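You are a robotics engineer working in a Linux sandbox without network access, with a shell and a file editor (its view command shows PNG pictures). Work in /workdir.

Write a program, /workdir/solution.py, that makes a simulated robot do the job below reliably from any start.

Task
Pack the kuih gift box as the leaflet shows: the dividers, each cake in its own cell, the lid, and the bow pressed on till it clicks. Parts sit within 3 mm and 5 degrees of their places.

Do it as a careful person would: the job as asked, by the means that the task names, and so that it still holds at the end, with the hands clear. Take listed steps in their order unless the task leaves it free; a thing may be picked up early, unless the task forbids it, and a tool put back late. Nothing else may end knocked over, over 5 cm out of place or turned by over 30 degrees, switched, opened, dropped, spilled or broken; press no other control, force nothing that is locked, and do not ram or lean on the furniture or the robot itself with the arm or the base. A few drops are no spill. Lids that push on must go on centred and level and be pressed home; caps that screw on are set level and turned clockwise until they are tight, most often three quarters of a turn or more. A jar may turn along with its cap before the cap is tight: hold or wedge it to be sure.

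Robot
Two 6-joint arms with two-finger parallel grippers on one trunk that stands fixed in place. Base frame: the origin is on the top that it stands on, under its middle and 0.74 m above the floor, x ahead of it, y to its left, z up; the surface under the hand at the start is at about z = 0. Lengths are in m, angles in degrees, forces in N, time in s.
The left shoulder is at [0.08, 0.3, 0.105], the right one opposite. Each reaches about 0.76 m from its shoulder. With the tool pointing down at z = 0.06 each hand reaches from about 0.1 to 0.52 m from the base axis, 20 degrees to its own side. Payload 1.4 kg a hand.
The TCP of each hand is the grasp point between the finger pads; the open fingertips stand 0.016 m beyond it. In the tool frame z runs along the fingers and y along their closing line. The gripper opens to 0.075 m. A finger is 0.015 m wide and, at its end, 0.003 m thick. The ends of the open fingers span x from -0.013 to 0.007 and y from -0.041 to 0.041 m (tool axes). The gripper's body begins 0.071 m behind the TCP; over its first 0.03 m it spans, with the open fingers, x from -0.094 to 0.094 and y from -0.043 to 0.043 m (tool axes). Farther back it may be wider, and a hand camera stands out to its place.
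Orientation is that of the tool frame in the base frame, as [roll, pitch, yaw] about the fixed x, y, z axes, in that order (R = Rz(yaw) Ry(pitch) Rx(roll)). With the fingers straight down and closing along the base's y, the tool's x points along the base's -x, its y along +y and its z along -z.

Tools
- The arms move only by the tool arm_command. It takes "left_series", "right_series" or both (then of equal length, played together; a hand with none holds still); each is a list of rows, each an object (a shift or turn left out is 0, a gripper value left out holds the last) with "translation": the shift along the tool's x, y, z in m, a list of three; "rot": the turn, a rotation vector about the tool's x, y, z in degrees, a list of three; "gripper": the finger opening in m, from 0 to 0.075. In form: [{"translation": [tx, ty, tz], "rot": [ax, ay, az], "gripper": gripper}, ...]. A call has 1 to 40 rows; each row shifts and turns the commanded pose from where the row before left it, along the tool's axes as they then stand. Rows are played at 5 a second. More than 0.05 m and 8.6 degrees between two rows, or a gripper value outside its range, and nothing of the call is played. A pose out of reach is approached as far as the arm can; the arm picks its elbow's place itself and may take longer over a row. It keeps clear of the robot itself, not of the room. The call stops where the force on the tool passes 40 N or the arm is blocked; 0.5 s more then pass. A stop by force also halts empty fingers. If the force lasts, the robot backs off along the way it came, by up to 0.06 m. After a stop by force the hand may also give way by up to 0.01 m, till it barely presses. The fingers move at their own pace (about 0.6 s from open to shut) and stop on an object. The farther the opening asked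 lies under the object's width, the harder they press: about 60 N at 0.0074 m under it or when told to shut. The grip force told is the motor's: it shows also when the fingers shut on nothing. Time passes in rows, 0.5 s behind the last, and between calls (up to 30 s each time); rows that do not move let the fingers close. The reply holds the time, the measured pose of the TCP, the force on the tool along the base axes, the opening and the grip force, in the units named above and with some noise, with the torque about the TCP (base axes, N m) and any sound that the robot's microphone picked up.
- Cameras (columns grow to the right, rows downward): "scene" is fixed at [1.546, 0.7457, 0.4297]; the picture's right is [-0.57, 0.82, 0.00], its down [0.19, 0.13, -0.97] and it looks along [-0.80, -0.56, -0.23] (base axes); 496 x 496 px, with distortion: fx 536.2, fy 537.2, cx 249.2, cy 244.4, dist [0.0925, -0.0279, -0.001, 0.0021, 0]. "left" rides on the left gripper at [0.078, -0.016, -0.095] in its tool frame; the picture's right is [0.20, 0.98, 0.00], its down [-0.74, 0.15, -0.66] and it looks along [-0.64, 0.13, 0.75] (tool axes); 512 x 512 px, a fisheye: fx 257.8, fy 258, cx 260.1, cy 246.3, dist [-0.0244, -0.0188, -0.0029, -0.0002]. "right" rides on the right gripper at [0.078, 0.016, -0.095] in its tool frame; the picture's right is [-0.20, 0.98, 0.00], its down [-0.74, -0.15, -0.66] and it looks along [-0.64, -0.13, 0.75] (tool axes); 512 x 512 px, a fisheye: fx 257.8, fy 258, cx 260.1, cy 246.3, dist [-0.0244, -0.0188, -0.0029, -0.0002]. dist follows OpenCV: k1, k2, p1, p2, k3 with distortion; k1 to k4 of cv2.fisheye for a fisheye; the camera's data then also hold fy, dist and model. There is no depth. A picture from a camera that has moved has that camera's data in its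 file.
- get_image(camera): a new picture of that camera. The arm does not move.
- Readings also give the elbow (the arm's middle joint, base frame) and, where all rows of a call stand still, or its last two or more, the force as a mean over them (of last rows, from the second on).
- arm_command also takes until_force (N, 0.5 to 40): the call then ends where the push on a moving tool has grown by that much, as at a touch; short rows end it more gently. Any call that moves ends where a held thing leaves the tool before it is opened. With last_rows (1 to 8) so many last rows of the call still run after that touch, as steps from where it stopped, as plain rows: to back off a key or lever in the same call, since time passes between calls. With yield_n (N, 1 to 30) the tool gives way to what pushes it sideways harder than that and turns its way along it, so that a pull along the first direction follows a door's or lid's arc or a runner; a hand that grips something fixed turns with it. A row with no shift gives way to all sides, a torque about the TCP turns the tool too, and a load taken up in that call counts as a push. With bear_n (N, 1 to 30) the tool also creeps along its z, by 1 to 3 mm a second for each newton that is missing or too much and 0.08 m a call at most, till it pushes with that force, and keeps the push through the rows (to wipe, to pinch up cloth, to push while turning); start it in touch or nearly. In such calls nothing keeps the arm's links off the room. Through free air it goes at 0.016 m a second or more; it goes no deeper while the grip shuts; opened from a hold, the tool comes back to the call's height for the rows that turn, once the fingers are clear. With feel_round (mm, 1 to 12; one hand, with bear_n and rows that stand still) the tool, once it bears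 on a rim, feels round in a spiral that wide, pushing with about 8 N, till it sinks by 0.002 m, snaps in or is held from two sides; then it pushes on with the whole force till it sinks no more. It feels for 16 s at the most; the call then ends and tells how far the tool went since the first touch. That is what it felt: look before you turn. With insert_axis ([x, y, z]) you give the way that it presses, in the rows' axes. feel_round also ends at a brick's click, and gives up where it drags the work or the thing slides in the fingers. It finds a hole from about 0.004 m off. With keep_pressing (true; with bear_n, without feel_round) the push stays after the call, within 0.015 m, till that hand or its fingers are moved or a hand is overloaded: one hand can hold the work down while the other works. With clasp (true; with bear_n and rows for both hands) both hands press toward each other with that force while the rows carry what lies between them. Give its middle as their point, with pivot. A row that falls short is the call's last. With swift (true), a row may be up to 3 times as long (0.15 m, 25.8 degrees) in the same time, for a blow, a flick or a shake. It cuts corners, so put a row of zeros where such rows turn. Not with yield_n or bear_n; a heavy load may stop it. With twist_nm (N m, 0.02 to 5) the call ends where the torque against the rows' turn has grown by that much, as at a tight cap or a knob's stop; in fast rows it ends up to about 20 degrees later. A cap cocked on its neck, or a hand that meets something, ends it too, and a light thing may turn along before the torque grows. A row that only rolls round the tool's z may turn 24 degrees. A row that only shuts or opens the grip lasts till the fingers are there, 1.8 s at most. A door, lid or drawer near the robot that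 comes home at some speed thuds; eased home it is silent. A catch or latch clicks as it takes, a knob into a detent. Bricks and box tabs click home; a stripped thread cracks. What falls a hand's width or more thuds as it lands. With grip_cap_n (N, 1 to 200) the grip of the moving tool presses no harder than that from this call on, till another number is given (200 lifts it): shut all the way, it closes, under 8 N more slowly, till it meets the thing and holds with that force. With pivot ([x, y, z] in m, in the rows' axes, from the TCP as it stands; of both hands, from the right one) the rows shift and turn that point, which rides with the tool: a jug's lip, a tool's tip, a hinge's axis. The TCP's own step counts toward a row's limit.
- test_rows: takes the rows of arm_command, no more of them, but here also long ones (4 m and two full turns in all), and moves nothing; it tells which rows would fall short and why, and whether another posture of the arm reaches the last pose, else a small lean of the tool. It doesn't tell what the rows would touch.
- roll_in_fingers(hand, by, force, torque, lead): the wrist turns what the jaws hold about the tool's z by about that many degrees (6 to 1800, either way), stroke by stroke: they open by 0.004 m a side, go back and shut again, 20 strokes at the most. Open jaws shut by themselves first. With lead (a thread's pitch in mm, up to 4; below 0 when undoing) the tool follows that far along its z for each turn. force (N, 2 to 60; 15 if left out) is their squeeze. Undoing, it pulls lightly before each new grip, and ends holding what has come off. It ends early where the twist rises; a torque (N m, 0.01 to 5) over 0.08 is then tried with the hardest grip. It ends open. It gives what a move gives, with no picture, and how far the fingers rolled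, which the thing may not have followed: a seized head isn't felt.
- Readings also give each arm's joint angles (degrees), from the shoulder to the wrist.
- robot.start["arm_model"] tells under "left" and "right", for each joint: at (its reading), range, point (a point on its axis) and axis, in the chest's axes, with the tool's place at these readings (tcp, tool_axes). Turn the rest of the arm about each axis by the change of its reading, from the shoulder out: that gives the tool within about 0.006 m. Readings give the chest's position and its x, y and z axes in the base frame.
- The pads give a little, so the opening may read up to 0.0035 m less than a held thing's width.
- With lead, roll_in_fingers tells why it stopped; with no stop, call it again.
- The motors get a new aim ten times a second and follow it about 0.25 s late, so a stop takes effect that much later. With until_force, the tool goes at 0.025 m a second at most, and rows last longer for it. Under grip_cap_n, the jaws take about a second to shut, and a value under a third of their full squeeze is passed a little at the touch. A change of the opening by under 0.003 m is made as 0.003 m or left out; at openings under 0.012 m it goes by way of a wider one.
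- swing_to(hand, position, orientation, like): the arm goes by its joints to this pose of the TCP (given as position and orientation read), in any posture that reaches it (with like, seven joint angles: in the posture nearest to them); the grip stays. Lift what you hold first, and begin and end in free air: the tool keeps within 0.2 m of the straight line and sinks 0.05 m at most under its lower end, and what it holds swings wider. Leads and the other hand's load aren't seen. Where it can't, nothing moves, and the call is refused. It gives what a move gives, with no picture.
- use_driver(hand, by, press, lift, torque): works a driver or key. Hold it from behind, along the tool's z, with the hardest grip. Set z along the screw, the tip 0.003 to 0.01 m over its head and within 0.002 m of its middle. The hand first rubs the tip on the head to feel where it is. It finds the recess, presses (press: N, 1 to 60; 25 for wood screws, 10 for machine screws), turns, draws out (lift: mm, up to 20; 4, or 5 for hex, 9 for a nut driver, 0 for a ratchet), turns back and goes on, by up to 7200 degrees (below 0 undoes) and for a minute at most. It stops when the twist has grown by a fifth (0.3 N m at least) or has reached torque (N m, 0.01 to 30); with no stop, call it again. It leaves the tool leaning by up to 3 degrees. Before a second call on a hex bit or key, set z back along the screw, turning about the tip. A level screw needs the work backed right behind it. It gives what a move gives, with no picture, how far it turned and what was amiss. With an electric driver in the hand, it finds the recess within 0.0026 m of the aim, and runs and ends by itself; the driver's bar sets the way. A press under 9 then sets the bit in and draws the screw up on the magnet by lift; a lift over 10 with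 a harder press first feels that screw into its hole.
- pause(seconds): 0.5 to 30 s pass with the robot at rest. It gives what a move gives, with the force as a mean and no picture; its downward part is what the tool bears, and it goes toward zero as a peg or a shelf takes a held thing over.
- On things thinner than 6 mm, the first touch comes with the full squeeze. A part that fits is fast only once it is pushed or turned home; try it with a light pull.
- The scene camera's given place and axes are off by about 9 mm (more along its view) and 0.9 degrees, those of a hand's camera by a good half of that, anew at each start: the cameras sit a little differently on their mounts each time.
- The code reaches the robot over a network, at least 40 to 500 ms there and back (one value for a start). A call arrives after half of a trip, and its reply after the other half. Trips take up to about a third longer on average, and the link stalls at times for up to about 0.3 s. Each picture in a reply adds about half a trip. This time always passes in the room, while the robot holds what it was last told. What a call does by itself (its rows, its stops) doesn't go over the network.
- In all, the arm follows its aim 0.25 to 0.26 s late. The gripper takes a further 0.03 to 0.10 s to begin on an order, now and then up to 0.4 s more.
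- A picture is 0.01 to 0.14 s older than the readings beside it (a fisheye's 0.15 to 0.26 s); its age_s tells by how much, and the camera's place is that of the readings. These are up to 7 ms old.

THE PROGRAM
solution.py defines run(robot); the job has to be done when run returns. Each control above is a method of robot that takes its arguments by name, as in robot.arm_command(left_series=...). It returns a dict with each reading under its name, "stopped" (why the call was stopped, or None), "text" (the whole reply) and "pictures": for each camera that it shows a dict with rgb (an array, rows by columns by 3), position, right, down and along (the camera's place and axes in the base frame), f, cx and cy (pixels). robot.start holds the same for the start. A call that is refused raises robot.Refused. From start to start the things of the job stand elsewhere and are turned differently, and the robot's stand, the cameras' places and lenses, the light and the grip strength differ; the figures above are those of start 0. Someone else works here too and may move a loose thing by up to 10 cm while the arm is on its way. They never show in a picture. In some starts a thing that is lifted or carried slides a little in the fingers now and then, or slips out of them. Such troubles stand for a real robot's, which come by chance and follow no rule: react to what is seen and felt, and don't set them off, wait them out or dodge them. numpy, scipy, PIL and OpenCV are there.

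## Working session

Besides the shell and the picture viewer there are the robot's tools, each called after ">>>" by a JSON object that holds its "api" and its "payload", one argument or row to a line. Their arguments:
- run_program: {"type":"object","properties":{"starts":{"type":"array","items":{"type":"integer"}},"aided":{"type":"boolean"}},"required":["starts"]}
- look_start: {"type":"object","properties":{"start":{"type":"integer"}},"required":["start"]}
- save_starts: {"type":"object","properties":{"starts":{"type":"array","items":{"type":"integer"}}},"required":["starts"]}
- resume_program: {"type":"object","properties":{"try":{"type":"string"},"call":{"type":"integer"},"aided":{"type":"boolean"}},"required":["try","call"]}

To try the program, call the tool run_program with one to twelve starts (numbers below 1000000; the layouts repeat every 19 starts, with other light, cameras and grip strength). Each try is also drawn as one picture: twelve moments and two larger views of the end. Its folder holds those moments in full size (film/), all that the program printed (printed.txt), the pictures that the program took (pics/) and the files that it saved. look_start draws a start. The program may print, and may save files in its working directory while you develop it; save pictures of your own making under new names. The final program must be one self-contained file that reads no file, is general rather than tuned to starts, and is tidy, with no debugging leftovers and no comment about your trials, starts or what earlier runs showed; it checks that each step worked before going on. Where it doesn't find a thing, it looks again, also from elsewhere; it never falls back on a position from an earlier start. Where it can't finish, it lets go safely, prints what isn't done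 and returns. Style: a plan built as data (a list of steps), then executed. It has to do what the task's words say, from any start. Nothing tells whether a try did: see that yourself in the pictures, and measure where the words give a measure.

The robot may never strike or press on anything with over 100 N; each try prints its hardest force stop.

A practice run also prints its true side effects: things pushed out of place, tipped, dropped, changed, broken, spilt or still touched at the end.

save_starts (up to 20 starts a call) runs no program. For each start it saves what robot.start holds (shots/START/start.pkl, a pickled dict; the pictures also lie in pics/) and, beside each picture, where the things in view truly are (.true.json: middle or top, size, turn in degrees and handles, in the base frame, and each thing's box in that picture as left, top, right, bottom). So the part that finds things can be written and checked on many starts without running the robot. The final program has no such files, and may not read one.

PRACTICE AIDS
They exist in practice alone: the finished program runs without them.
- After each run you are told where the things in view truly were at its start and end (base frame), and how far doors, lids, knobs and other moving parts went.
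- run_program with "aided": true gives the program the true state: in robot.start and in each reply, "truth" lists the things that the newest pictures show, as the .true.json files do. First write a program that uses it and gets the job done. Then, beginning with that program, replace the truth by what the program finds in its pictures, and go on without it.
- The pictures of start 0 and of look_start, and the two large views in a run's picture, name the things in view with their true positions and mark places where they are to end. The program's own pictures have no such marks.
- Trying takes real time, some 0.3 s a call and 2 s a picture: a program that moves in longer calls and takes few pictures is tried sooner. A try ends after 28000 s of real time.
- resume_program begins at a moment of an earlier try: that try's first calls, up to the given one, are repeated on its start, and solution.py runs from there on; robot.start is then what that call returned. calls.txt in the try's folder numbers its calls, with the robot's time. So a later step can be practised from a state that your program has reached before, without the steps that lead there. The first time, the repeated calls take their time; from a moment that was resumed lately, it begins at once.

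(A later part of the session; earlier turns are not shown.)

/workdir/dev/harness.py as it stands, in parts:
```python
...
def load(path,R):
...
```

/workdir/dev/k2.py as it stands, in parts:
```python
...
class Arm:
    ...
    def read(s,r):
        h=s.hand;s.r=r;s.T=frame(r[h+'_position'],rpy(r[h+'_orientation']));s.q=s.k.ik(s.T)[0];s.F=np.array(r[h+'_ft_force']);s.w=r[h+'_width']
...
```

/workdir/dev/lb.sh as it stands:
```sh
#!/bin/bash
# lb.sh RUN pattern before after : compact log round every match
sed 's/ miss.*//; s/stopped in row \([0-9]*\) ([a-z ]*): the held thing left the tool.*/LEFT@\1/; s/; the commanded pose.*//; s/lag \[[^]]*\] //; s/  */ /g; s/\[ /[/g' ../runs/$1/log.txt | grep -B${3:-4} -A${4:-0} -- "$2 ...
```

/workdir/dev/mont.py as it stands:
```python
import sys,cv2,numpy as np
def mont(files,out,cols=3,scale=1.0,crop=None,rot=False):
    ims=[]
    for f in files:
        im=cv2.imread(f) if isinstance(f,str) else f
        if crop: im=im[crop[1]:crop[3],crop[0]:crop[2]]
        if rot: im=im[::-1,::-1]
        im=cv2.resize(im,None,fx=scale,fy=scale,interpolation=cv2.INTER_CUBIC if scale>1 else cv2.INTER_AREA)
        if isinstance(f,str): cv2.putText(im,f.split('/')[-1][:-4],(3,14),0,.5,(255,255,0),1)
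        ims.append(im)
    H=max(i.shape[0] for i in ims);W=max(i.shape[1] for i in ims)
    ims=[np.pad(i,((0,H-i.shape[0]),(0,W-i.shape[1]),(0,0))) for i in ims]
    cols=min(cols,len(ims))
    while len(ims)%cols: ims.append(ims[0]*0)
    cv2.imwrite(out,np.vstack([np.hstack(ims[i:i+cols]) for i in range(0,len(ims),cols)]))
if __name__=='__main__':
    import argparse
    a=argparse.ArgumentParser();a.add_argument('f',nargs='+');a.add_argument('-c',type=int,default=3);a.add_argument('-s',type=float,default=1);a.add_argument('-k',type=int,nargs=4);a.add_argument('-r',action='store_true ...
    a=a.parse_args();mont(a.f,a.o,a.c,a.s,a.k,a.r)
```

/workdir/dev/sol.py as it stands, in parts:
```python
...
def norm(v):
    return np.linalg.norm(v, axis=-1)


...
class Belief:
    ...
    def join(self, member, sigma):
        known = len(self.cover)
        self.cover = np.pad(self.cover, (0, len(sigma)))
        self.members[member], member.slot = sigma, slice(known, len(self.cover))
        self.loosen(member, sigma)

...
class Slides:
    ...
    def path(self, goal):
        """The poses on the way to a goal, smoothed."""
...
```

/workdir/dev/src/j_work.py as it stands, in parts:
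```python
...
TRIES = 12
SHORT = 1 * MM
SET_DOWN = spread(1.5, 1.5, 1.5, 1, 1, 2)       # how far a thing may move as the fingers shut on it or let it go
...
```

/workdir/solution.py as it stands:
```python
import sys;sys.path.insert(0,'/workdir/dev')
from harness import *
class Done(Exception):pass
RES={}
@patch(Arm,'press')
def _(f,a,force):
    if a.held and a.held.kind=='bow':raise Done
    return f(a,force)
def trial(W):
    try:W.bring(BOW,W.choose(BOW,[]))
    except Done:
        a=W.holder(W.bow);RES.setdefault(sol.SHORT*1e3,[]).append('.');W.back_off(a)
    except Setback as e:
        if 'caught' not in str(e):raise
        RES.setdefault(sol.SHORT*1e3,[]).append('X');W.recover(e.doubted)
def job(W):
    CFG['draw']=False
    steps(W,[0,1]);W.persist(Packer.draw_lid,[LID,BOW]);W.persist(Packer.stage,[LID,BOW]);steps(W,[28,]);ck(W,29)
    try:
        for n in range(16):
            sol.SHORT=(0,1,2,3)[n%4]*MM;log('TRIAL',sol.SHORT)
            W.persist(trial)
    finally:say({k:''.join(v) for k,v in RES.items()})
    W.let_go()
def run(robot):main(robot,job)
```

>>> {"api": "run_program", "payload": {
  "starts": [161,165,171,172,173,174,175,176],
  "aided": true
}}

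```text
start 161: the program ran to its end; ended at 468 s after 207 calls; force stops 0; side effects: kuih lid is still touched; picture: runs/101_start161/film.png
truly, at the start (base frame, m): gift box middle [0.559, 0.216, 0.019], turned 70.0 degrees; yellow divider middle [0.794, 0.191, 0.017], turned -176.0 degrees; yellow divider middle [0.796, 0.16, 0.017], turned -176.0 degrees; white divider middle [0.798, 0.128, 0.017], turned -176.0 degrees; white divider middle [0.8, 0.096, 0.017], turned -176.0 degrees; yellow tapioca cake middle [0.256, 0.047, 0.018], turned 158.0 degrees; pink layer cake middle [0.338, 0.09, 0.018], turned 165.0 degrees; blue rice cake middle [0.193, 0.066, 0.018], turned 161.0 degrees; green rice cake middle [0.319, 0.027, 0.018], turned 168.0 degrees; red bean cake middle [0.212, 0.129, 0.017], turned 164.0 degrees; green rice cake middle [0.3, -0.036, 0.018], turned 160.0 degrees; blue rice cake middle [0.173, 0.003, 0.018], turned 167.0 degrees; pink layer cake middle [0.275, 0.11, 0.018], turned 163.0 degrees; yellow tapioca cake middle [0.236, -0.016, 0.018], turned 159.0 degrees; clear lid middle [0.558, -0.036, 0.016], turned -88.0 degrees; ribbon bow middle [0.369, -0.192, 0.018], turned 148.0 degrees
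truly, at the end (base frame, m): gift box middle [0.559, 0.216, 0.019], turned 70.0 degrees; yellow divider middle [0.794, 0.191, 0.017], turned -176.0 degrees; yellow divider middle [0.796, 0.16, 0.017], turned -176.0 degrees; white divider middle [0.798, 0.128, 0.017], turned -176.0 degrees; white divider middle [0.8, 0.096, 0.017], turned -176.0 degrees; yellow tapioca cake middle [0.256, 0.047, 0.018], turned 158.0 degrees; pink layer cake middle [0.338, 0.09, 0.018], turned 165.0 degrees; blue rice cake middle [0.193, 0.066, 0.018], turned 161.0 degrees; green rice cake middle [0.319, 0.027, 0.018], turned 168.0 degrees; green rice cake middle [0.3, -0.036, 0.018], turned 160.0 degrees; blue rice cake middle [0.173, 0.003, 0.018], turned 167.0 degrees; pink layer cake middle [0.275, 0.11, 0.018], turned 163.0 degrees; yellow tapioca cake middle [0.236, -0.016, 0.018], turned 159.0 degrees; clear lid middle [0.559, 0.217, 0.061], turned -20.0 degrees; ribbon bow middle [0.369, -0.192, 0.018], turned 148.0 degrees; divider rest middle [0.797, 0.144, 0.007], turned -176.0 degrees
Setback: the box is not seen
Setback: the box is not seen
Setback: the box is not seen
Setback: the box is not seen
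Setback: the box is not seen
Setback: the box is not seen
Setback: the box is not seen
Setback: the box is not seen
Setback: the box is not seen
Setback: the box is not seen
Setback: the box is not seen
Setback: the box is not seen
Setback('too many setbacks')
sol.Setback: too many setbacks

real 502s cpu 62s looks 59 calls 207

start 165: the program ran to its end; ended at 691 s after 401 calls; force stops 0; side effects: none; picture: runs/101_start165/film.png
truly, at the start (base frame, m): gift box middle [0.491, 0.072, 0.019], turned -87.0 degrees; yellow divider middle [0.772, 0.148, 0.017], turned 158.0 degrees; yellow divider middle [0.76, 0.118, 0.017], turned 158.0 degrees; white divider middle [0.748, 0.088, 0.017], turned 158.0 degrees; white divider middle [0.736, 0.059, 0.017], turned 158.0 degrees; yellow tapioca cake middle [0.216, 0.031, 0.018], turned -175.0 degrees; pink layer cake middle [0.27, 0.108, 0.018], turned -168.0 degrees; blue rice cake middle [0.151, 0.02, 0.018], turned -172.0 degrees; green rice cake middle [0.281, 0.043, 0.018], turned -165.0 degrees; red bean cake middle [0.14, 0.085, 0.017], turned -169.0 degrees; green rice cake middle [0.292, -0.022, 0.018], turned -173.0 degrees; blue rice cake middle [0.162, -0.045, 0.018], turned -166.0 degrees; pink layer cake middle [0.205, 0.096, 0.018], turned -170.0 degrees; yellow tapioca cake middle [0.227, -0.034, 0.018], turned -174.0 degrees; clear lid middle [0.763, -0.252, 0.016], turned -174.0 degrees; ribbon bow middle [0.46, -0.148, 0.018], turned -77.0 degrees
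truly, at the end (base frame, m): gift box middle [0.485, 0.083, 0.019], turned -88.0 degrees; yellow divider middle [0.772, 0.148, 0.017], turned 158.0 degrees; yellow divider middle [0.76, 0.118, 0.017], turned 158.0 degrees; white divider middle [0.748, 0.088, 0.017], turned 158.0 degrees; white divider middle [0.736, 0.059, 0.017], turned 158.0 degrees; yellow tapioca cake middle [0.216, 0.031, 0.018], turned -175.0 degrees; pink layer cake middle [0.27, 0.108, 0.018], turned -168.0 degrees; blue rice cake middle [0.151, 0.02, 0.018], turned -172.0 degrees; green rice cake middle [0.281, 0.043, 0.018], turned -165.0 degrees; red bean cake middle [0.14, 0.085, 0.017], turned -169.0 degrees; green rice cake middle [0.292, -0.022, 0.018], turned -173.0 degrees; blue rice cake middle [0.162, -0.045, 0.018], turned -166.0 degrees; pink layer cake middle [0.205, 0.096, 0.018], turned -170.0 degrees; yellow tapioca cake middle [0.227, -0.034, 0.018], turned -174.0 degrees; clear lid middle [0.484, 0.084, 0.042], turned -178.0 degrees; ribbon bow middle [0.46, -0.156, 0.018], turned -69.0 degrees
{0.0: '....', 1.0: '..X.', 2.0: '..XX', 3.0: '..X.'}
real 773s cpu 65s looks 93 calls 401

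start 171: the program ran to its end; ended at 549 s after 344 calls; force stops 0; side effects: none; picture: runs/101_start171/film.png
truly, at the start (base frame, m): gift box middle [0.498, -0.01, 0.019], turned 57.0 degrees; yellow divider middle [0.761, 0.117, 0.017], turned 171.0 degrees; yellow divider middle [0.756, 0.085, 0.017], turned 171.0 degrees; white divider middle [0.751, 0.054, 0.017], turned 171.0 degrees; white divider middle [0.747, 0.022, 0.017], turned 171.0 degrees; yellow tapioca cake middle [0.202, 0.043, 0.018], turned 179.0 degrees; pink layer cake middle [0.263, 0.113, 0.018], turned -174.0 degrees; blue rice cake middle [0.136, 0.038, 0.018], turned -178.0 degrees; green rice cake middle [0.268, 0.048, 0.018], turned -171.0 degrees; red bean cake middle [0.131, 0.104, 0.017], turned -175.0 degrees; green rice cake middle [0.272, -0.018, 0.018], turned -179.0 degrees; blue rice cake middle [0.141, -0.028, 0.018], turned -172.0 degrees; pink layer cake middle [0.197, 0.109, 0.018], turned -176.0 degrees; yellow tapioca cake middle [0.207, -0.023, 0.018], turned -180.0 degrees; clear lid middle [0.78, -0.131, 0.016], turned -177.0 degrees; ribbon bow middle [0.137, -0.168, 0.018], turned -165.0 degrees
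truly, at the end (base frame, m): gift box middle [0.443, -0.023, 0.019], turned 87.0 degrees; yellow divider middle [0.761, 0.117, 0.017], turned 171.0 degrees; yellow divider middle [0.756, 0.085, 0.017], turned 171.0 degrees; white divider middle [0.751, 0.054, 0.017], turned 171.0 degrees; white divider middle [0.747, 0.022, 0.017], turned 171.0 degrees; yellow tapioca cake middle [0.202, 0.043, 0.018], turned 179.0 degrees; pink layer cake middle [0.263, 0.113, 0.018], turned -174.0 degrees; blue rice cake middle [0.136, 0.038, 0.018], turned -178.0 degrees; green rice cake middle [0.268, 0.048, 0.018], turned -171.0 degrees; red bean cake middle [0.131, 0.104, 0.017], turned -175.0 degrees; green rice cake middle [0.272, -0.018, 0.018], turned -179.0 degrees; blue rice cake middle [0.141, -0.028, 0.018], turned -172.0 degrees; pink layer cake middle [0.197, 0.109, 0.018], turned -176.0 degrees; yellow tapioca cake middle [0.207, -0.023, 0.018], turned -180.0 degrees; clear lid middle [0.442, -0.024, 0.042], turned 177.0 degrees; ribbon bow middle [0.117, -0.182, 0.018], turned -170.0 degrees
{0.0: 'X.X.', 1.0: '....', 2.0: '....', 3.0: '...X'}
real 614s cpu 69s looks 85 calls 344

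start 172: the program ran to its end; ended at 501 s after 284 calls; force stops 0; side effects: none; picture: runs/101_start172/film.png
truly, at the start (base frame, m): gift box middle [0.291, 0.213, 0.019], turned -133.0 degrees; yellow divider middle [0.416, 0.408, 0.017], turned -132.0 degrees; yellow divider middle [0.44, 0.386, 0.017], turned -132.0 degrees; white divider middle [0.464, 0.365, 0.017], turned -132.0 degrees; white divider middle [0.488, 0.344, 0.017], turned -132.0 degrees; yellow tapioca cake middle [0.199, -0.057, 0.018], turned -138.0 degrees; pink layer cake middle [0.196, 0.036, 0.018], turned -131.0 degrees; blue rice cake middle [0.154, -0.105, 0.018], turned -135.0 degrees; green rice cake middle [0.244, -0.009, 0.018], turned -128.0 degrees; red bean cake middle [0.106, -0.06, 0.017], turned -132.0 degrees; green rice cake middle [0.292, -0.054, 0.018], turned -136.0 degrees; blue rice cake middle [0.201, -0.15, 0.018], turned -129.0 degrees; pink layer cake middle [0.151, -0.012, 0.018], turned -133.0 degrees; yellow tapioca cake middle [0.247, -0.102, 0.018], turned -137.0 degrees; clear lid middle [0.626, 0.262, 0.016], turned -121.0 degrees; ribbon bow middle [0.404, 0.067, 0.018], turned -86.0 degrees
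truly, at the end (base frame, m): gift box middle [0.291, 0.213, 0.019], turned -133.0 degrees; yellow divider middle [0.416, 0.408, 0.017], turned -132.0 degrees; yellow divider middle [0.44, 0.386, 0.017], turned -132.0 degrees; white divider middle [0.464, 0.365, 0.017], turned -132.0 degrees; white divider middle [0.488, 0.344, 0.017], turned -132.0 degrees; yellow tapioca cake middle [0.199, -0.057, 0.018], turned -138.0 degrees; pink layer cake middle [0.196, 0.036, 0.018], turned -131.0 degrees; blue rice cake middle [0.154, -0.105, 0.018], turned -135.0 degrees; green rice cake middle [0.244, -0.009, 0.018], turned -128.0 degrees; red bean cake middle [0.106, -0.06, 0.017], turned -132.0 degrees; green rice cake middle [0.292, -0.054, 0.018], turned -136.0 degrees; blue rice cake middle [0.201, -0.15, 0.018], turned -129.0 degrees; pink layer cake middle [0.151, -0.012, 0.018], turned -133.0 degrees; yellow tapioca cake middle [0.247, -0.102, 0.018], turned -137.0 degrees; clear lid middle [0.289, 0.213, 0.042], turned -133.0 degrees; ribbon bow middle [0.392, 0.073, 0.018], turned -82.0 degrees
{0.0: '..X.', 1.0: '....', 2.0: '....', 3.0: '....'}
real 573s cpu 57s looks 73 calls 284

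start 173: the program ran to its end; ended at 445 s after 294 calls; force stops 0; side effects: none; picture: runs/101_start173/film.png
truly, at the start (base frame, m): gift box middle [0.315, -0.266, 0.019], turned -40.0 degrees; yellow divider middle [0.115, -0.179, 0.017], turned -11.0 degrees; yellow divider middle [0.121, -0.148, 0.017], turned -11.0 degrees; white divider middle [0.127, -0.117, 0.017], turned -11.0 degrees; white divider middle [0.133, -0.085, 0.017], turned -11.0 degrees; yellow tapioca cake middle [0.552, -0.418, 0.018], turned -82.0 degrees; pink layer cake middle [0.473, -0.369, 0.018], turned -75.0 degrees; blue rice cake middle [0.567, -0.482, 0.018], turned -79.0 degrees; green rice cake middle [0.537, -0.354, 0.018], turned -72.0 degrees; red bean cake middle [0.503, -0.497, 0.017], turned -76.0 degrees; green rice cake middle [0.601, -0.339, 0.018], turned -80.0 degrees; blue rice cake middle [0.632, -0.467, 0.018], turned -73.0 degrees; pink layer cake middle [0.488, -0.433, 0.018], turned -77.0 degrees; yellow tapioca cake middle [0.617, -0.403, 0.018], turned -81.0 degrees; clear lid middle [0.317, 0.087, 0.016], turned 71.0 degrees; ribbon bow middle [0.456, -0.083, 0.018], turned 63.0 degrees
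truly, at the end (base frame, m): gift box middle [0.315, -0.265, 0.019], turned -40.0 degrees; yellow divider middle [0.115, -0.179, 0.017], turned -11.0 degrees; yellow divider middle [0.121, -0.148, 0.017], turned -11.0 degrees; white divider middle [0.127, -0.117, 0.017], turned -11.0 degrees; white divider middle [0.133, -0.085, 0.017], turned -11.0 degrees; yellow tapioca cake middle [0.552, -0.418, 0.018], turned -82.0 degrees; pink layer cake middle [0.473, -0.369, 0.018], turned -75.0 degrees; blue rice cake middle [0.567, -0.482, 0.018], turned -79.0 degrees; green rice cake middle [0.537, -0.354, 0.018], turned -72.0 degrees; red bean cake middle [0.503, -0.497, 0.017], turned -76.0 degrees; green rice cake middle [0.601, -0.339, 0.018], turned -80.0 degrees; blue rice cake middle [0.632, -0.467, 0.018], turned -73.0 degrees; pink layer cake middle [0.488, -0.433, 0.018], turned -77.0 degrees; yellow tapioca cake middle [0.617, -0.403, 0.018], turned -81.0 degrees; clear lid middle [0.314, -0.266, 0.042], turned 50.0 degrees; ribbon bow middle [0.464, -0.083, 0.018], turned 67.0 degrees
RESURVEY [np.float64(0.75), np.float64(0.86)] [-1.3  0.9  3. ] [ 0.6 -0.8 -0.7]
{0.0: '....', 1.0: '....', 2.0: '....', 3.0: '....'}
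real 513s cpu 66s looks 76 calls 294

start 174: the program ran to its end; ended at 661 s after 392 calls; force stops 0; side effects: none; picture: runs/101_start174/film.png
truly, at the start (base frame, m): gift box middle [0.501, 0.19, 0.019], turned 25.0 degrees; yellow divider middle [0.781, 0.166, 0.017], turned 157.0 degrees; yellow divider middle [0.769, 0.137, 0.017], turned 157.0 degrees; white divider middle [0.756, 0.108, 0.017], turned 157.0 degrees; white divider middle [0.744, 0.078, 0.017], turned 157.0 degrees; yellow tapioca cake middle [0.206, -0.059, 0.018], turned 162.0 degrees; pink layer cake middle [0.285, -0.009, 0.018], turned 169.0 degrees; blue rice cake middle [0.142, -0.045, 0.018], turned 165.0 degrees; green rice cake middle [0.271, -0.074, 0.018], turned 172.0 degrees; red bean cake middle [0.156, 0.02, 0.017], turned 168.0 degrees; green rice cake middle [0.256, -0.138, 0.018], turned 164.0 degrees; blue rice cake middle [0.127, -0.109, 0.018], turned 171.0 degrees; pink layer cake middle [0.221, 0.005, 0.018], turned 167.0 degrees; yellow tapioca cake middle [0.192, -0.123, 0.018], turned 163.0 degrees; clear lid middle [0.763, -0.149, 0.016], turned 166.0 degrees; ribbon bow middle [0.555, -0.15, 0.018], turned 71.0 degrees
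truly, at the end (base frame, m): gift box middle [0.401, 0.144, 0.019], turned 43.0 degrees; yellow divider middle [0.781, 0.166, 0.017], turned 157.0 degrees; yellow divider middle [0.769, 0.137, 0.017], turned 157.0 degrees; white divider middle [0.756, 0.108, 0.017], turned 157.0 degrees; white divider middle [0.744, 0.078, 0.017], turned 157.0 degrees; yellow tapioca cake middle [0.206, -0.059, 0.018], turned 162.0 degrees; pink layer cake middle [0.285, -0.009, 0.018], turned 169.0 degrees; blue rice cake middle [0.142, -0.045, 0.018], turned 165.0 degrees; green rice cake middle [0.271, -0.074, 0.018], turned 172.0 degrees; red bean cake middle [0.156, 0.02, 0.017], turned 168.0 degrees; green rice cake middle [0.256, -0.138, 0.018], turned 164.0 degrees; blue rice cake middle [0.127, -0.109, 0.018], turned 171.0 degrees; pink layer cake middle [0.221, 0.005, 0.018], turned 167.0 degrees; yellow tapioca cake middle [0.192, -0.123, 0.018], turned 163.0 degrees; clear lid middle [0.4, 0.144, 0.042], turned -137.0 degrees; ribbon bow middle [0.61, -0.204, 0.018], turned 67.0 degrees
Setback: the way is out of reach
Setback: there is no way to take the bow to its place
Setback: the bow is not where it was
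Setback: the way is out of reach
Setback: there is no way to take the bow to its place
{0.0: '.X..', 1.0: '....', 2.0: '....', 3.0: '....'}
real 732s cpu 77s looks 92 calls 392

start 175: the program ran to its end; ended at 679 s after 366 calls; force stops 0; side effects: none; picture: runs/101_start175/film.png
truly, at the start (base frame, m): gift box middle [0.51, 0.034, 0.019], turned -16.0 degrees; yellow divider middle [0.769, 0.122, 0.017], turned 162.0 degrees; yellow divider middle [0.759, 0.092, 0.017], turned 162.0 degrees; white divider middle [0.75, 0.061, 0.017], turned 162.0 degrees; white divider middle [0.74, 0.031, 0.017], turned 162.0 degrees; yellow tapioca cake middle [0.218, 0.068, 0.018], turned 175.0 degrees; pink layer cake middle [0.284, 0.134, 0.018], turned -178.0 degrees; blue rice cake middle [0.152, 0.067, 0.018], turned 178.0 degrees; green rice cake middle [0.284, 0.068, 0.018], turned -175.0 degrees; red bean cake middle [0.152, 0.133, 0.017], turned -179.0 degrees; green rice cake middle [0.285, 0.002, 0.018], turned 177.0 degrees; blue rice cake middle [0.153, 0.001, 0.018], turned -176.0 degrees; pink layer cake middle [0.218, 0.134, 0.018], turned -180.0 degrees; yellow tapioca cake middle [0.219, 0.002, 0.018], turned 176.0 degrees; clear lid middle [0.793, -0.146, 0.016], turned -80.0 degrees; ribbon bow middle [0.292, -0.202, 0.018], turned 3.0 degrees
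truly, at the end (base frame, m): gift box middle [0.46, 0.053, 0.019], turned 2.0 degrees; yellow divider middle [0.769, 0.122, 0.017], turned 162.0 degrees; yellow divider middle [0.759, 0.092, 0.017], turned 162.0 degrees; white divider middle [0.75, 0.061, 0.017], turned 162.0 degrees; white divider middle [0.74, 0.031, 0.017], turned 162.0 degrees; yellow tapioca cake middle [0.218, 0.068, 0.018], turned 175.0 degrees; pink layer cake middle [0.284, 0.134, 0.018], turned -178.0 degrees; blue rice cake middle [0.152, 0.067, 0.018], turned 178.0 degrees; green rice cake middle [0.284, 0.068, 0.018], turned -175.0 degrees; red bean cake middle [0.152, 0.133, 0.017], turned -179.0 degrees; green rice cake middle [0.285, 0.002, 0.018], turned 177.0 degrees; blue rice cake middle [0.153, 0.001, 0.018], turned -176.0 degrees; pink layer cake middle [0.218, 0.134, 0.018], turned -180.0 degrees; yellow tapioca cake middle [0.219, 0.002, 0.018], turned 176.0 degrees; clear lid middle [0.459, 0.054, 0.042], turned -88.0 degrees; ribbon bow middle [0.294, -0.206, 0.018], turned 1.0 degrees
RESURVEY [np.float64(0.78), np.float64(0.65)] [-1.8  1.3 -1.9] [-3.5  0.8 -5.5]
Setback: the lid does not sit right
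{0.0: '....', 1.0: '....', 2.0: '....', 3.0: '....'}
real 739s cpu 76s looks 91 calls 366

start 176: the program ran to its end; ended at 551 s after 328 calls; force stops 0; side effects: none; picture: runs/101_start176/film.png
truly, at the start (base frame, m): gift box middle [0.453, 0.124, 0.019], turned 80.0 degrees; yellow divider middle [0.716, 0.062, 0.017], turned 167.0 degrees; yellow divider middle [0.708, 0.031, 0.017], turned 167.0 degrees; white divider middle [0.701, 0.0, 0.017], turned 167.0 degrees; white divider middle [0.693, -0.032, 0.017], turned 167.0 degrees; yellow tapioca cake middle [0.177, 0.004, 0.018], turned 174.0 degrees; pink layer cake middle [0.245, 0.068, 0.018], turned -179.0 degrees; blue rice cake middle [0.111, 0.005, 0.018], turned 177.0 degrees; green rice cake middle [0.243, 0.002, 0.018], turned -176.0 degrees; red bean cake middle [0.113, 0.071, 0.017], turned 180.0 degrees; green rice cake middle [0.241, -0.064, 0.018], turned 176.0 degrees; blue rice cake middle [0.109, -0.061, 0.018], turned -177.0 degrees; pink layer cake middle [0.179, 0.07, 0.018], turned 179.0 degrees; yellow tapioca cake middle [0.175, -0.062, 0.018], turned 175.0 degrees; clear lid middle [0.705, -0.203, 0.016], turned 168.0 degrees; ribbon bow middle [0.242, -0.168, 0.018], turned 123.0 degrees
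truly, at the end (base frame, m): gift box middle [0.454, 0.124, 0.019], turned 80.0 degrees; yellow divider middle [0.716, 0.062, 0.017], turned 167.0 degrees; yellow divider middle [0.708, 0.031, 0.017], turned 167.0 degrees; white divider middle [0.701, 0.0, 0.017], turned 167.0 degrees; white divider middle [0.693, -0.032, 0.017], turned 167.0 degrees; yellow tapioca cake middle [0.177, 0.004, 0.018], turned 174.0 degrees; pink layer cake middle [0.245, 0.068, 0.018], turned -179.0 degrees; blue rice cake middle [0.111, 0.005, 0.018], turned 177.0 degrees; green rice cake middle [0.243, 0.002, 0.018], turned -176.0 degrees; red bean cake middle [0.113, 0.071, 0.017], turned 180.0 degrees; green rice cake middle [0.241, -0.064, 0.018], turned 176.0 degrees; blue rice cake middle [0.109, -0.061, 0.018], turned -177.0 degrees; pink layer cake middle [0.179, 0.07, 0.018], turned 179.0 degrees; yellow tapioca cake middle [0.175, -0.062, 0.018], turned 175.0 degrees; clear lid middle [0.453, 0.126, 0.042], turned 170.0 degrees; ribbon bow middle [0.236, -0.162, 0.018], turned 127.0 degrees
{0.0: '..X.', 1.0: '....', 2.0: '....', 3.0: '....'}
real 620s cpu 56s looks 76 calls 328
```

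```bash
cd /workdir/dev; sed -i 's/^SHORT = 1 \* MM/SHORT = 1.5 * MM/' src/j_work.py; ./lb.sh 101_start161 "SETBACK" 6 1 | head -40; ./lb.sh 100_start161 "SETBACK the box" 4 1 | head -30; ls ../runs/101_start161 | head -30
```

```text
 40 t74 l 4 p [551.9 212.4 83.1] F [0.3 0.4 0.1] w14.8 g59.8 
 41 t75 l 3 p [551.6 211.6 83.1] F [0.6 -0. -1.1] w14.8 g60.1 
 42 t76 l 3 p [551.4 211.7 83.5] F [-3.6 1.2 -2.2] w14.8 g59.9 
 43 t78 l 3 p [551.7 211.5 83.2] F [1.2 -0.3 -0.8] w14.8 g59.9 
 44 t79 l 3 p [552.7 212.3 83.2] F [0.1 -0.5 -1.6] w14.8 g59.9 
look 15 left lid:78,94/1725/7644/118 box:18,43/1195/13278/46 inhand [19.7 0. 32.8 146. -60.4 -50.1]
SETBACK the box is not seen
 46 t82 l 4 p [552.8 212.1 83.8] F [-1. 0.1 -1.6] w14.8 g59.9 
--
 55 t109 l 3 p [553.2 214.2 83.8] F [0.9 -0. 0. ] w14.8 g59.8 
 56 t110 l 3 p [553.4 213.9 83.9] F [2.7 -0.1 -0.5] w14.8 g59.9 
 57 t112 l 3 p [553. 213.7 83.9] F [4.1 -0.9 -0.4] w14.8 g59.5 
 58 t113 l 3 p [553. 213.7 83.9] F [2.1 -0.4 -0.8] w14.8 g59.8 
 59 t114 l 3 p [552.9 212.2 83.8] F [0.6 0.4 -1.4] w14.8 g60.2 
look 19 left lid:77,94/1735/7719/119 box:32,50/1125/13491/46 inhand [19.7 0.1 32.7 146. -60.4 -50.1]
SETBACK the box is not seen
 61 t117 l 4 p [552.9 212.3 83.9] F [1.1 0.1 -1.1] w14.8 g60.0 
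--
 70 t145 l 3 p [551.7 213. 84. ] F [0.1 0.1 -1.7] w14.8 g60.1 
 71 t146 l 3 p [551.6 212.6 83.5] F [-4.6 1.4 -2.4] w14.8 g59.8 
 72 t148 l 3 p [552.5 212.4 85. ] F [-0.7 0.4 -1.9] w14.8 g60.7 
 73 t149 l 3 p [553.4 212.9 83.8] F [1.6 -0.6 -1.2] w14.8 g60.2 
 74 t150 l 3 p [551.1 213.4 81.7] F [0.2 0.1 -2. ] w14.8 g59.8 
look 23 left lid:80,95/1730/7636/121 box:29,46/1135/14212/46 inhand [19.7 0.1 32.8 146. -60.4 -50.1]
SETBACK the box is not seen
 76 t154 l 4 p [551.1 213.4 81.9] F [0.3 -0.1 -1.3] w14.8 g59.2 
--
 85 t181 l 3 p [553.6 213.7 86.5] F [0.6 -0.3 0.5] w14.8 g59.9 
 86 t182 l 3 p [552.4 213.6 81.9] F [5.7 -1.6 -0.3] w14.8 g59.5 
 87 t184 l 3 p [552. 213.3 83.9] F [-3.7 1.2 -2.2] w14.8 g60.0 
 88 t185 l 3 p [552.2 213.1 84.3] F [-3.8 1.5 -1.8] w14.8 g59.9 
 89 t186 l 3 p [553.2 212.8 84. ] F [0.7 -0.3 -0.9] w14.8 g59.8 
look 27 left lid:76,94/1735/7712/118 box:22,45/1160/13503/48 inhand [19.7 0.1 32.8 146. -60.4 -50.2]
SETBACK the box is not seen
 91 t190 l 4 p [553.2 212.8 83.9] F [0.7 -0.3 -0.6] w14.8 g60.0 
--
 100 t217 l 3 p [553.8 213.3 85.2] F [3.5 -1.4 0.1] w14.8 g60.0 
 101 t218 l 3 p [553.8 213.2 84.2] F [-0.5 -0.2 -0.9] w14.8 g60.2 
 102 t220 l 3 p [553.4 213.4 83.5] F [-3.6 0.8 -1.8] w14.8 g60.3 
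 103 t221 l 3 p [554.7 213.5 83.7] F [4. -1.7 -0.4] w14.8 g60.1 
 185 t317 l 8 p [383. 254.3 74.8] F [-1.3 0.3 -5. ] w2.0 g60.2 
look 58 left yd:36,67/190/2716/79 MISSED box,yd,pc inhand [-0.3 0.1 30.2 -177.1 -0.2 32.4]
 187 t320 l 3 p [383. 253.9 77.7] F [3.7 -1.4 -2.3] w2.0 g59.7 
look 59 left yd:38,67/186/2669/79 box:4,17/1400/20872/41 MISSED box,yd,pc inhand [-0.5 0.2 30. -177.1 -0.2 32.3]
SETBACK the box is not seen
 189 t323 l 4 p [382.8 253.9 77.4] F [0.2 -0.5 -3.5] w2.0 g59.9 
calls.txt
ck_0.pkl
ck_1.pkl
ck_28.pkl
ck_end.pkl
film
film.png
log.txt
pics
printed.txt
rec.pkl
solution.py
```

```bash
cd /workdir/dev; cat rl.py | head -20; ls ../runs/101_start161/pics | sed -n '14,22p'; python3 mont.py ../runs/100_start161/L057.jpg ../runs/100_start161/L058.jpg ../runs/100_start161/L059.jpg ../runs/100_start161/L060.jpg -c 2 -s .6; grep -n "^look\|SETBACK\|STEP\|SITS" ../runs/100_start161/log.txt | sed -n '40,85p' | cut -c1-150
```

```text
"""rl.py RUN k look0 look1: replays a try from checkpoint k with the current code, as far as the calls agree."""
from harness import *
import os,re
run,k,a,b=sys.argv[1],sys.argv[2],int(sys.argv[3]),int(sys.argv[4])
R=Replay(f'/workdir/runs/{run}/rec.pkl');W=load(f'/workdir/runs/{run}/ck_{k}.pkl',R)
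m=re.search(r"resume='(.*?)'",open(f'/workdir/runs/{run}/solution.py').read())
first=int(re.search(r'CK \w+ (\d+)',open(f'/workdir/runs/{run}/log.txt').read()).group(1)) if m else 0
R.n=CFG['base']-first;CFG.update(base=first,out='/tmp/rp');os.makedirs('/tmp/rp',exist_ok=True)
CFG['poses']=True
old=World.look
def look(W,arm,*w):
    r=old(W,arm,*w)
    if W.looks>=b:raise Replay.End()
    return r
World.look=look
try:steps(W,range(int(k),len(PLAN)))
except (Replay.End,Setback) as e:print('end',e)
for l in LOG:
    if not l.startswith(' ') and not(l.startswith('look') and int(l.split()[1])<a):print(l[:200])
012_left.png
015_left.json
015_left.png
018_right.json
018_right.png
021_right.json
021_right.png
024_right.json
024_right.png
136:look 33 left yd:80,94/194/828/105  
138:look 34 left yd:84,80/128/1033/107  
142:look 35 left yd:40,88/124/741/107  inhand [-21.1   0.1  61.6 165.7  -0.  -70.2]
144:look 36 left yd:50,93/130/800/104 box:76,87/1200/27481/133  inhand [-21.1   0.1  61.5 165.7  -0.  -70.3]
146:look 37 left yd:58,86/134/755/107 box:72,87/1165/25398/136  inhand [-21.2   0.1  61.4 165.7  -0.  -70.2]
148:look 38 left yd:57,86/130/758/107 box:74,88/1135/25536/135  inhand [-21.3   0.1  61.4 165.8  -0.  -70.1]
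156:look 39 left yd:69,73/82/764/87 box:69,87/1380/28640/134  
158:look 40 left yd:89,91/282/2312/110  
160:look 41 left yd:93,94/252/1976/110  
161:SITS yellow divider False [-0.1 -0.8 -2.1] 2.4 -1.0
162:SETBACK the yellow divider does not sit right
164:look 42 left yd:88,98/282/1117/109  
166:look 43 left yd:87,93/256/993/104  
167:SITS yellow divider False [-0.   1.4 -2.1] 3.3 -0.4
170:look 44 left yd:86,91/156/723/99  
172:look 45 left yd:83,93/92/891/96  
177:look 46 left yd:97,100/88/859/105 MISSED yd inhand [-39.4   0.1  42.  177.1  -0.  -32.2]
179:look 47 left yd:100,97/86/852/102 box:80,85/970/17356/129  inhand [-39.6   0.1  41.9 177.1  -0.  -32.2]
181:look 48 right yd:66,75/128/1019/105 MISSED wd 
184:look 49 left yd:100,93/86/849/105 box:83,84/830/18153/130 MISSED pc inhand [-39.2   0.2  42.4 176.9  -0.1 -33.1]
187:look 50 left yd:100,97/86/842/105 box:86,85/850/18161/130 MISSED pc inhand [-39.2   0.2  42.4 176.8  -0.1 -33.1]
193:look 51 left yd:87,91/136/507/100 box:77,85/1040/19373/130 MISSED pc 
195:look 52 left yd:96,97/346/1915/110 MISSED pc 
197:look 53 left yd:94,98/366/1169/110 MISSED pc 
198:SITS yellow divider False [-0.   0.6  2.5] 2.2 0.1
199:SETBACK the yellow divider does not sit right
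201:look 54 left yd:95,96/368/1456/109 MISSED pc 
203:look 55 left yd:93,94/392/2443/110 MISSED pc 
204:SITS yellow divider False [0.  0.4 2.1] 1.7 0.1
207:look 56 left yd:84,95/288/962/101 MISSED pc 
209:look 57 left yd:85,94/152/1941/106 MISSED pc 
217:look 58 left yd:36,67/190/2716/79 MISSED box,yd,pc inhand [  -0.3    0.1   30.2 -177.1   -0.2   32.4]
219:look 59 left yd:38,67/186/2669/79 box:4,17/1400/20872/41 MISSED box,yd,pc inhand [  -0.5    0.2   30.  -177.1   -0.2   32.3]
220:SETBACK the box is not seen
223:look 60 left box:72,82/1485/10123/123 MISSED pc inhand [  -2.     0.1   29.9 -177.    -0.    32.5]
226:look 61 left yd:98,98/200/2555/105 box:77,83/1380/19934/118 MISSED pc inhand [ -2.3   0.2  29.9 177.   -0.  -32.4]
228:look 62 right yd:61,80/156/1909/108 MISSED pc 
231:look 63 left yd:96,95/202/2544/105 box:79,86/1280/20295/120 MISSED pc inhand [ -2.2   0.2  29.2 176.9  -0.1 -32.4]
236:look 64 left yd:97,97/198/2550/106 box:76,86/1300/21028/119 MISSED pc inhand [ -2.2   0.2  29.3 176.9  -0.1 -32.4]
242:look 65 left yd:92,94/138/1608/105 box:72,84/1600/21310/115 MISSED pc 
244:look 66 left yd:81,96/378/1084/106 MISSED pc 
245:SITS yellow divider True [-0.   0.6 -1. ] 1.4 0.1
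247:STEP put in the white divider of picture 3
250:look 67 left wd:76,86/206/964/114 MISSED pc 
252:look 68 left wd:74,82/132/1245/57 MISSED pc 
258:look 69 left wd:76,75/110/657/73 MISSED pc inhand [ -23.4    0.    61.  -165.7   -0.    70.3]
```

View /workdir/dev/v.png

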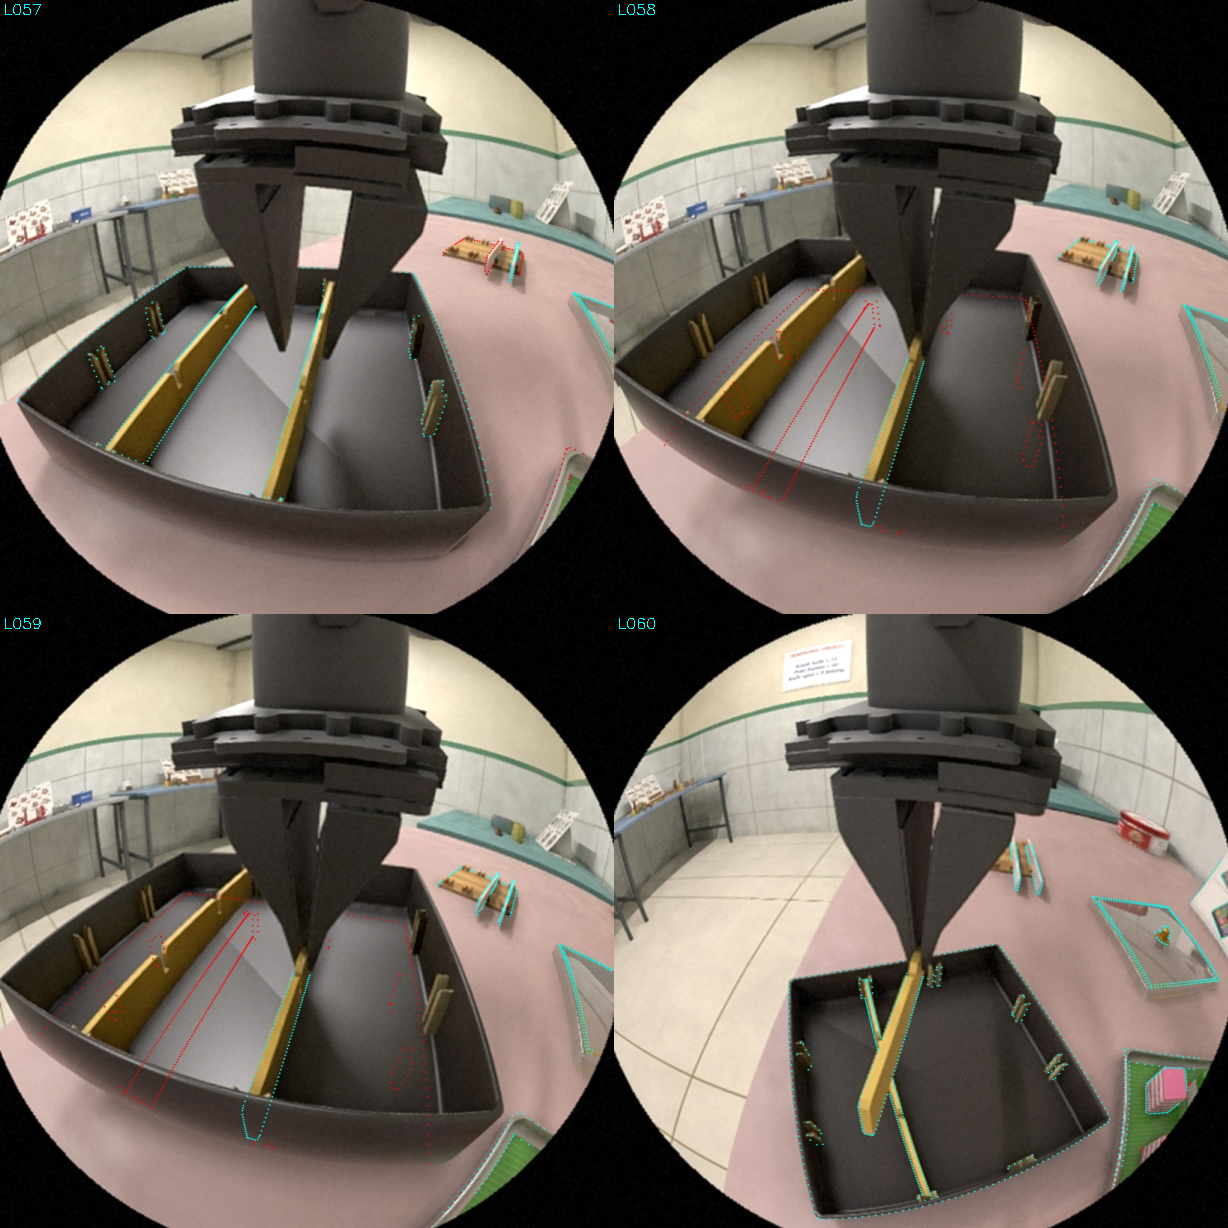

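```bash
cd /workdir/dev; cat tc.py; sed -n '144,160p;184,200p' ../runs/100_start161/log.txt | sed 's/lag \[[^]]*\] //; s/  */ /g; s/\[ /[/g' | cut -c1-130; python3 tc.py 100_start161 "yellow divider" 120 190 | tail -40
```

```text
"""tc.py RUN name c0 c1: true pose of a thing whenever it changes"""
import sys,pickle,numpy as np
start,log=pickle.load(open(f'/workdir/runs/{sys.argv[1]}/rec.pkl','rb'));last=None;looks=0
for n,(name,kw,r) in enumerate(log,1):
    looks+=name=='get_image'
    if int(sys.argv[3])<=n<=int(sys.argv[4]) and name=='get_image':
        ts=[(t['centre'],t['tilt'],{k:v for k,v in t.items() if k not in('centre','tilt','name','yaw','size','box','handles','top')}) for t in r.get('truth') or [] if sys.argv[2] in t['name']]
        if ts and ts!=last:print('L%d'%looks,*[x for t in ts for x in t if x!={}],end='; ');last=ts
look 36 left yd:50,93/130/800/104 box:76,87/1200/27481/133 inhand [-21.1 0.1 61.5 165.7 -0. -70.3]
 122 t217 l 5 p [328.3 231.3 73.5] F [-2.4 0.5 -0.9] w2.0 g59.9 miss [-2.6 1.7 -1.6] 0.9
look 37 left yd:58,86/134/755/107 box:72,87/1165/25398/136 inhand [-21.2 0.1 61.4 165.7 -0. -70.2]
 124 t220 l 3 p [330.7 230.6 72.4] F [-0.2 -0.5 1.5] w2.0 g60.1 miss [-0.3 0. 0.3] 0.4
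look 38 left yd:57,86/130/758/107 box:74,88/1135/25536/135 inhand [-21.3 0.1 61.4 165.8 -0. -70.1]
 126 t222 l 3 p [333. 233. 70.3] F [-1.5 -0.7 0.8] w2.0 g59.8 miss [-0.8 1. -0.8] 0.5
 127 t223 l 3 p [334.4 231.5 71.2] F [0.5 0.1 -0.8] w2.0 g60.3 miss [0.6 -0.7 -0.1] 0.2
 128 t225 l 5 p [341.8 236.2 69.9] F [-4.7 1.2 -2. ] w2.0 g59.9 miss [-1.9 -0.1 -1.2] 0.5
 129 t228 l 11 p [341.6 235.2 47. ] F [-0.6 -0.5 1. ] w2.0 g59.5 miss [-0.8 -1.3 -0.5] 0.5
 130 t230 l 7 p [341.8 234.2 34. ] F [-1.7 0.2 3.6] w2.0 g59.8 miss [0.5 -1.2 2.4] 0.2
 131 t231 l 2 p [341.2 234.3 32. ] F [0.2 -0.9 2.3] w11.0 g0.1 
 132 t234 l 8 p [341. 234.4 82.7] F [-1.4 0. -2. ] w11.0 g0.0 miss [-0.1 -0.4 0.7] 0.3
look 39 left yd:69,73/82/764/87 box:69,87/1380/28640/134 
 134 t237 l 11 p [402.3 268.9 107.4] F [-4. -0.7 -1.9] w11.0 g0.0 miss [-1.3 -1.1 -1.9] 0.4
look 40 left yd:89,91/282/2312/110 
 136 t240 l 4 p [401.2 272.2 108.7] F [3.2 -0.3 0.4] w11.0 g0.1 miss [-0.5 -0.4 0.5] 0.2
look 41 left yd:93,94/252/1976/110 
look 49 left yd:100,93/86/849/105 box:83,84/830/18153/130 MISSED pc inhand [-39.2 0.2 42.4 176.9 -0.1 -33.1]
 158 t274 l 3 p [341.2 238. 69.8] F [0.6 0.6 1.1] w2.0 g60.2 miss [-0.6 0. 0.2] 0.4
 159 t276 l 3 p [341.7 237.7 69.5] F [1. 0.1 -0.4] w2.0 g60.0 miss [0. 0.6 -0.2] 0.0
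look 50 left yd:100,97/86/842/105 box:86,85/850/18161/130 MISSED pc inhand [-39.2 0.2 42.4 176.8 -0.1 -33.1]
 161 t279 l 6 p [350.2 241.3 66.9] F [-5.5 -0.3 -0.5] w2.0 g60.3 miss [-1.6 0.5 -1.7] 0.5
 162 t282 l 11 p [349.3 240.9 45.6] F [0.3 0.5 0.8] w2.0 g60.1 miss [-1.4 -0.7 -0.1] 0.1
 163 t284 l 7 p [349.4 240.6 31.5] F [-0.8 0.3 2.7] w2.0 g59.5 miss [-0.2 0.1 1.9] 0.3
 164 t285 l 2 p [349.3 240.8 30.1] F [-0.1 0.4 2. ] w11.0 g0.1 
 165 t287 l 8 p [347.8 241.3 78.6] F [0.2 -0.1 -2. ] w11.0 g0.2 miss [-1.4 1.1 -1.5] 0.1
look 51 left yd:87,91/136/507/100 box:77,85/1040/19373/130 MISSED pc 
 167 t291 l 9 p [413.5 276.8 109.9] F [-6.5 -0.5 -2.7] w11.0 g0.0 miss [-1.3 1.6 -1. ] 0.2
look 52 left yd:96,97/346/1915/110 MISSED pc 
 169 t294 l 7 p [411.8 281.2 110.7] F [4.4 -0.2 1.3] w11.0 g0.0 miss [1. 0.6 -0.1] 0.2
look 53 left yd:94,98/366/1169/110 MISSED pc 
SITS yellow divider False [-0. 0.6 2.5] 2.2 0.1
SETBACK the yellow divider does not sit right
 171 t297 l 4 p [398.6 277.2 116.2] F [4. 0.1 1.8] w11.0 g0.0 miss [0.3 0.2 1.4] 0.5
L36 [0.367, 0.317, 0.017] 0 {'foot_top_z': [0.006, 0.028]} [0.393, 0.262, 0.068] 1 {'foot_top_z': [0.057, 0.08]}; L37 [0.367, 0.317, 0.017] 0 {'foot_top_z': [0.006, 0.028]} [0.38, 0.257, 0.052] 5 {'foot_top_z': [0.033, 0.07]}; L38 [0.367, 0.317, 0.017] 0 {'foot_top_z': [0.006, 0.028]} [0.381, 0.257, 0.05] 5 {'foot_top_z': [0.032, 0.069]}; L39 [0.369, 0.317, 0.017] 0 {'foot_top_z': [0.006, 0.028]} [0.394, 0.261, 0.017] 0 {'foot_top_z': [0.006, 0.028]}; L46 [0.366, 0.317, 0.036] 13 {'foot_top_z': [0.005, 0.066]} [0.386, 0.258, 0.059] 4 {'foot_top_z': [0.045, 0.074]}; L47 [0.371, 0.319, 0.017] 0 {'foot_top_z': [0.006, 0.028]} [0.394, 0.26, 0.07] 1 {'foot_top_z': [0.059, 0.081]}; L48 [0.371, 0.319, 0.017] 0 {'foot_top_z': [0.006, 0.028]} [0.394, 0.26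, 0.07] 0 {'foot_top_z': [0.059, 0.081]}; L49 [0.371, 0.319, 0.017] 0 {'foot_top_z': [0.006, 0.028]} [0.385, 0.261, 0.054] 5 {'foot_top_z': [0.035, 0.072]}; L50 [0.371, 0.319, 0.017] 0 {'foot_top_z': [0.006, 0.028]} [0.387, 0.26, 0.051] 4 {'foot_top_z': [0.034, 0.069]}; L51 [0.371, 0.319, 0.017] 0 {'foot_top_z': [0.006, 0.028]} [0.396, 0.263, 0.017] 0 {'foot_top_z': [0.006, 0.028]}; L58 [0.368, 0.319, 0.063] 4 {'foot_top_z': [0.05, 0.077]} [0.392, 0.263, 0.06] 6 {'foot_top_z': [0.046, 0.073]}; L59 [0.368, 0.317, 0.06] 3 {'foot_top_z': [0.047, 0.072]} [0.393, 0.261, 0.062] 1 {'foot_top_z': [0.05, 0.075]}; 
```

```bash
cd /workdir/dev; cat > ds.py <<'EOF'
"""ds.py glob: every SITS of a divider against the truth"""
import sys,glob,pickle,re,numpy as np,os
rows=[]
for d in sorted(sum([glob.glob('/workdir/runs/'+g) for g in sys.argv[1:]],[])):
    if not os.path.exists(d+'/rec.pkl') or not os.path.exists(d+'/log.txt'):continue
    L=open(d+'/log.txt').read().split('\n')
    if not L[0].startswith('CK 0'):continue
    start,log=pickle.load(open(d+'/rec.pkl','rb'))
    if 'truth' not in start:continue
    looks=[r for n,k,r in log if n=='get_image'];n=0
    for l in L:
        if l.startswith('look'):n=int(l.split()[1])
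        if l.startswith('SITS') and 'divider' in l:
            kind=' '.join(l.split()[1:3]);tr=looks[n-1]['truth']
            b=[x for x in tr if 'box' in x['name']]
            ds=[x for x in tr if x['name']==kind and b and np.linalg.norm(np.subtract(x['centre'],b[0]['centre'])[:2])<.07]
            if not ds:continue
            top=max(x['foot_top_z'][1] for x in ds)
            v=[float(x) for x in re.findall(r'-?\d+\.\d*',l)]
            rows.append((top*1e3-28,'True' in l,*v[:5]))
            if top>.029 or 'False' in l:print(d[-12:],'L%d'%n,l[5:],'true top +%.0f'%(top*1e3-28))
R=np.array(rows,float);ok=R[:,0]<=1;print(len(R),'seated',ok.sum(),'est sd',R[ok,2:].std(0).round(2),'mean',R[ok,2:].mean(0).round(2))
EOF
time python3 ds.py '08*' '09*' '100*'
```

```text
090_start138 L49 yellow divider False [ 0.   0.2 -1.7] 1.9 -0.4 true top +0
090_start138 L51 yellow divider False [ 0.   0.6 -2.2] 1.9 -0.3 true top +0
100_start161 L41 yellow divider False [-0.1 -0.8 -2.1] 2.4 -1.0 true top +0
100_start161 L43 yellow divider False [-0.   1.4 -2.1] 3.3 -0.4 true top +0
100_start161 L53 yellow divider False [-0.   0.6  2.5] 2.2 0.1 true top +0
100_start161 L55 yellow divider False [0.  0.4 2.1] 1.7 0.1 true top +0
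100_start162 L41 yellow divider False [ 0.  -0.2 -1.6] 1.5 0.4 true top +0
100_start162 L43 yellow divider False [ 0.  -0.1 -1.6] 1.5 0.5 true top +0
262 seated 262 est sd [0.02 0.47 0.66 1.02 0.15] mean [-0.    0.07  0.27  0.6   0.01]
real	0m9.208s
user	0m3.100s
sys	0m2.801s
```

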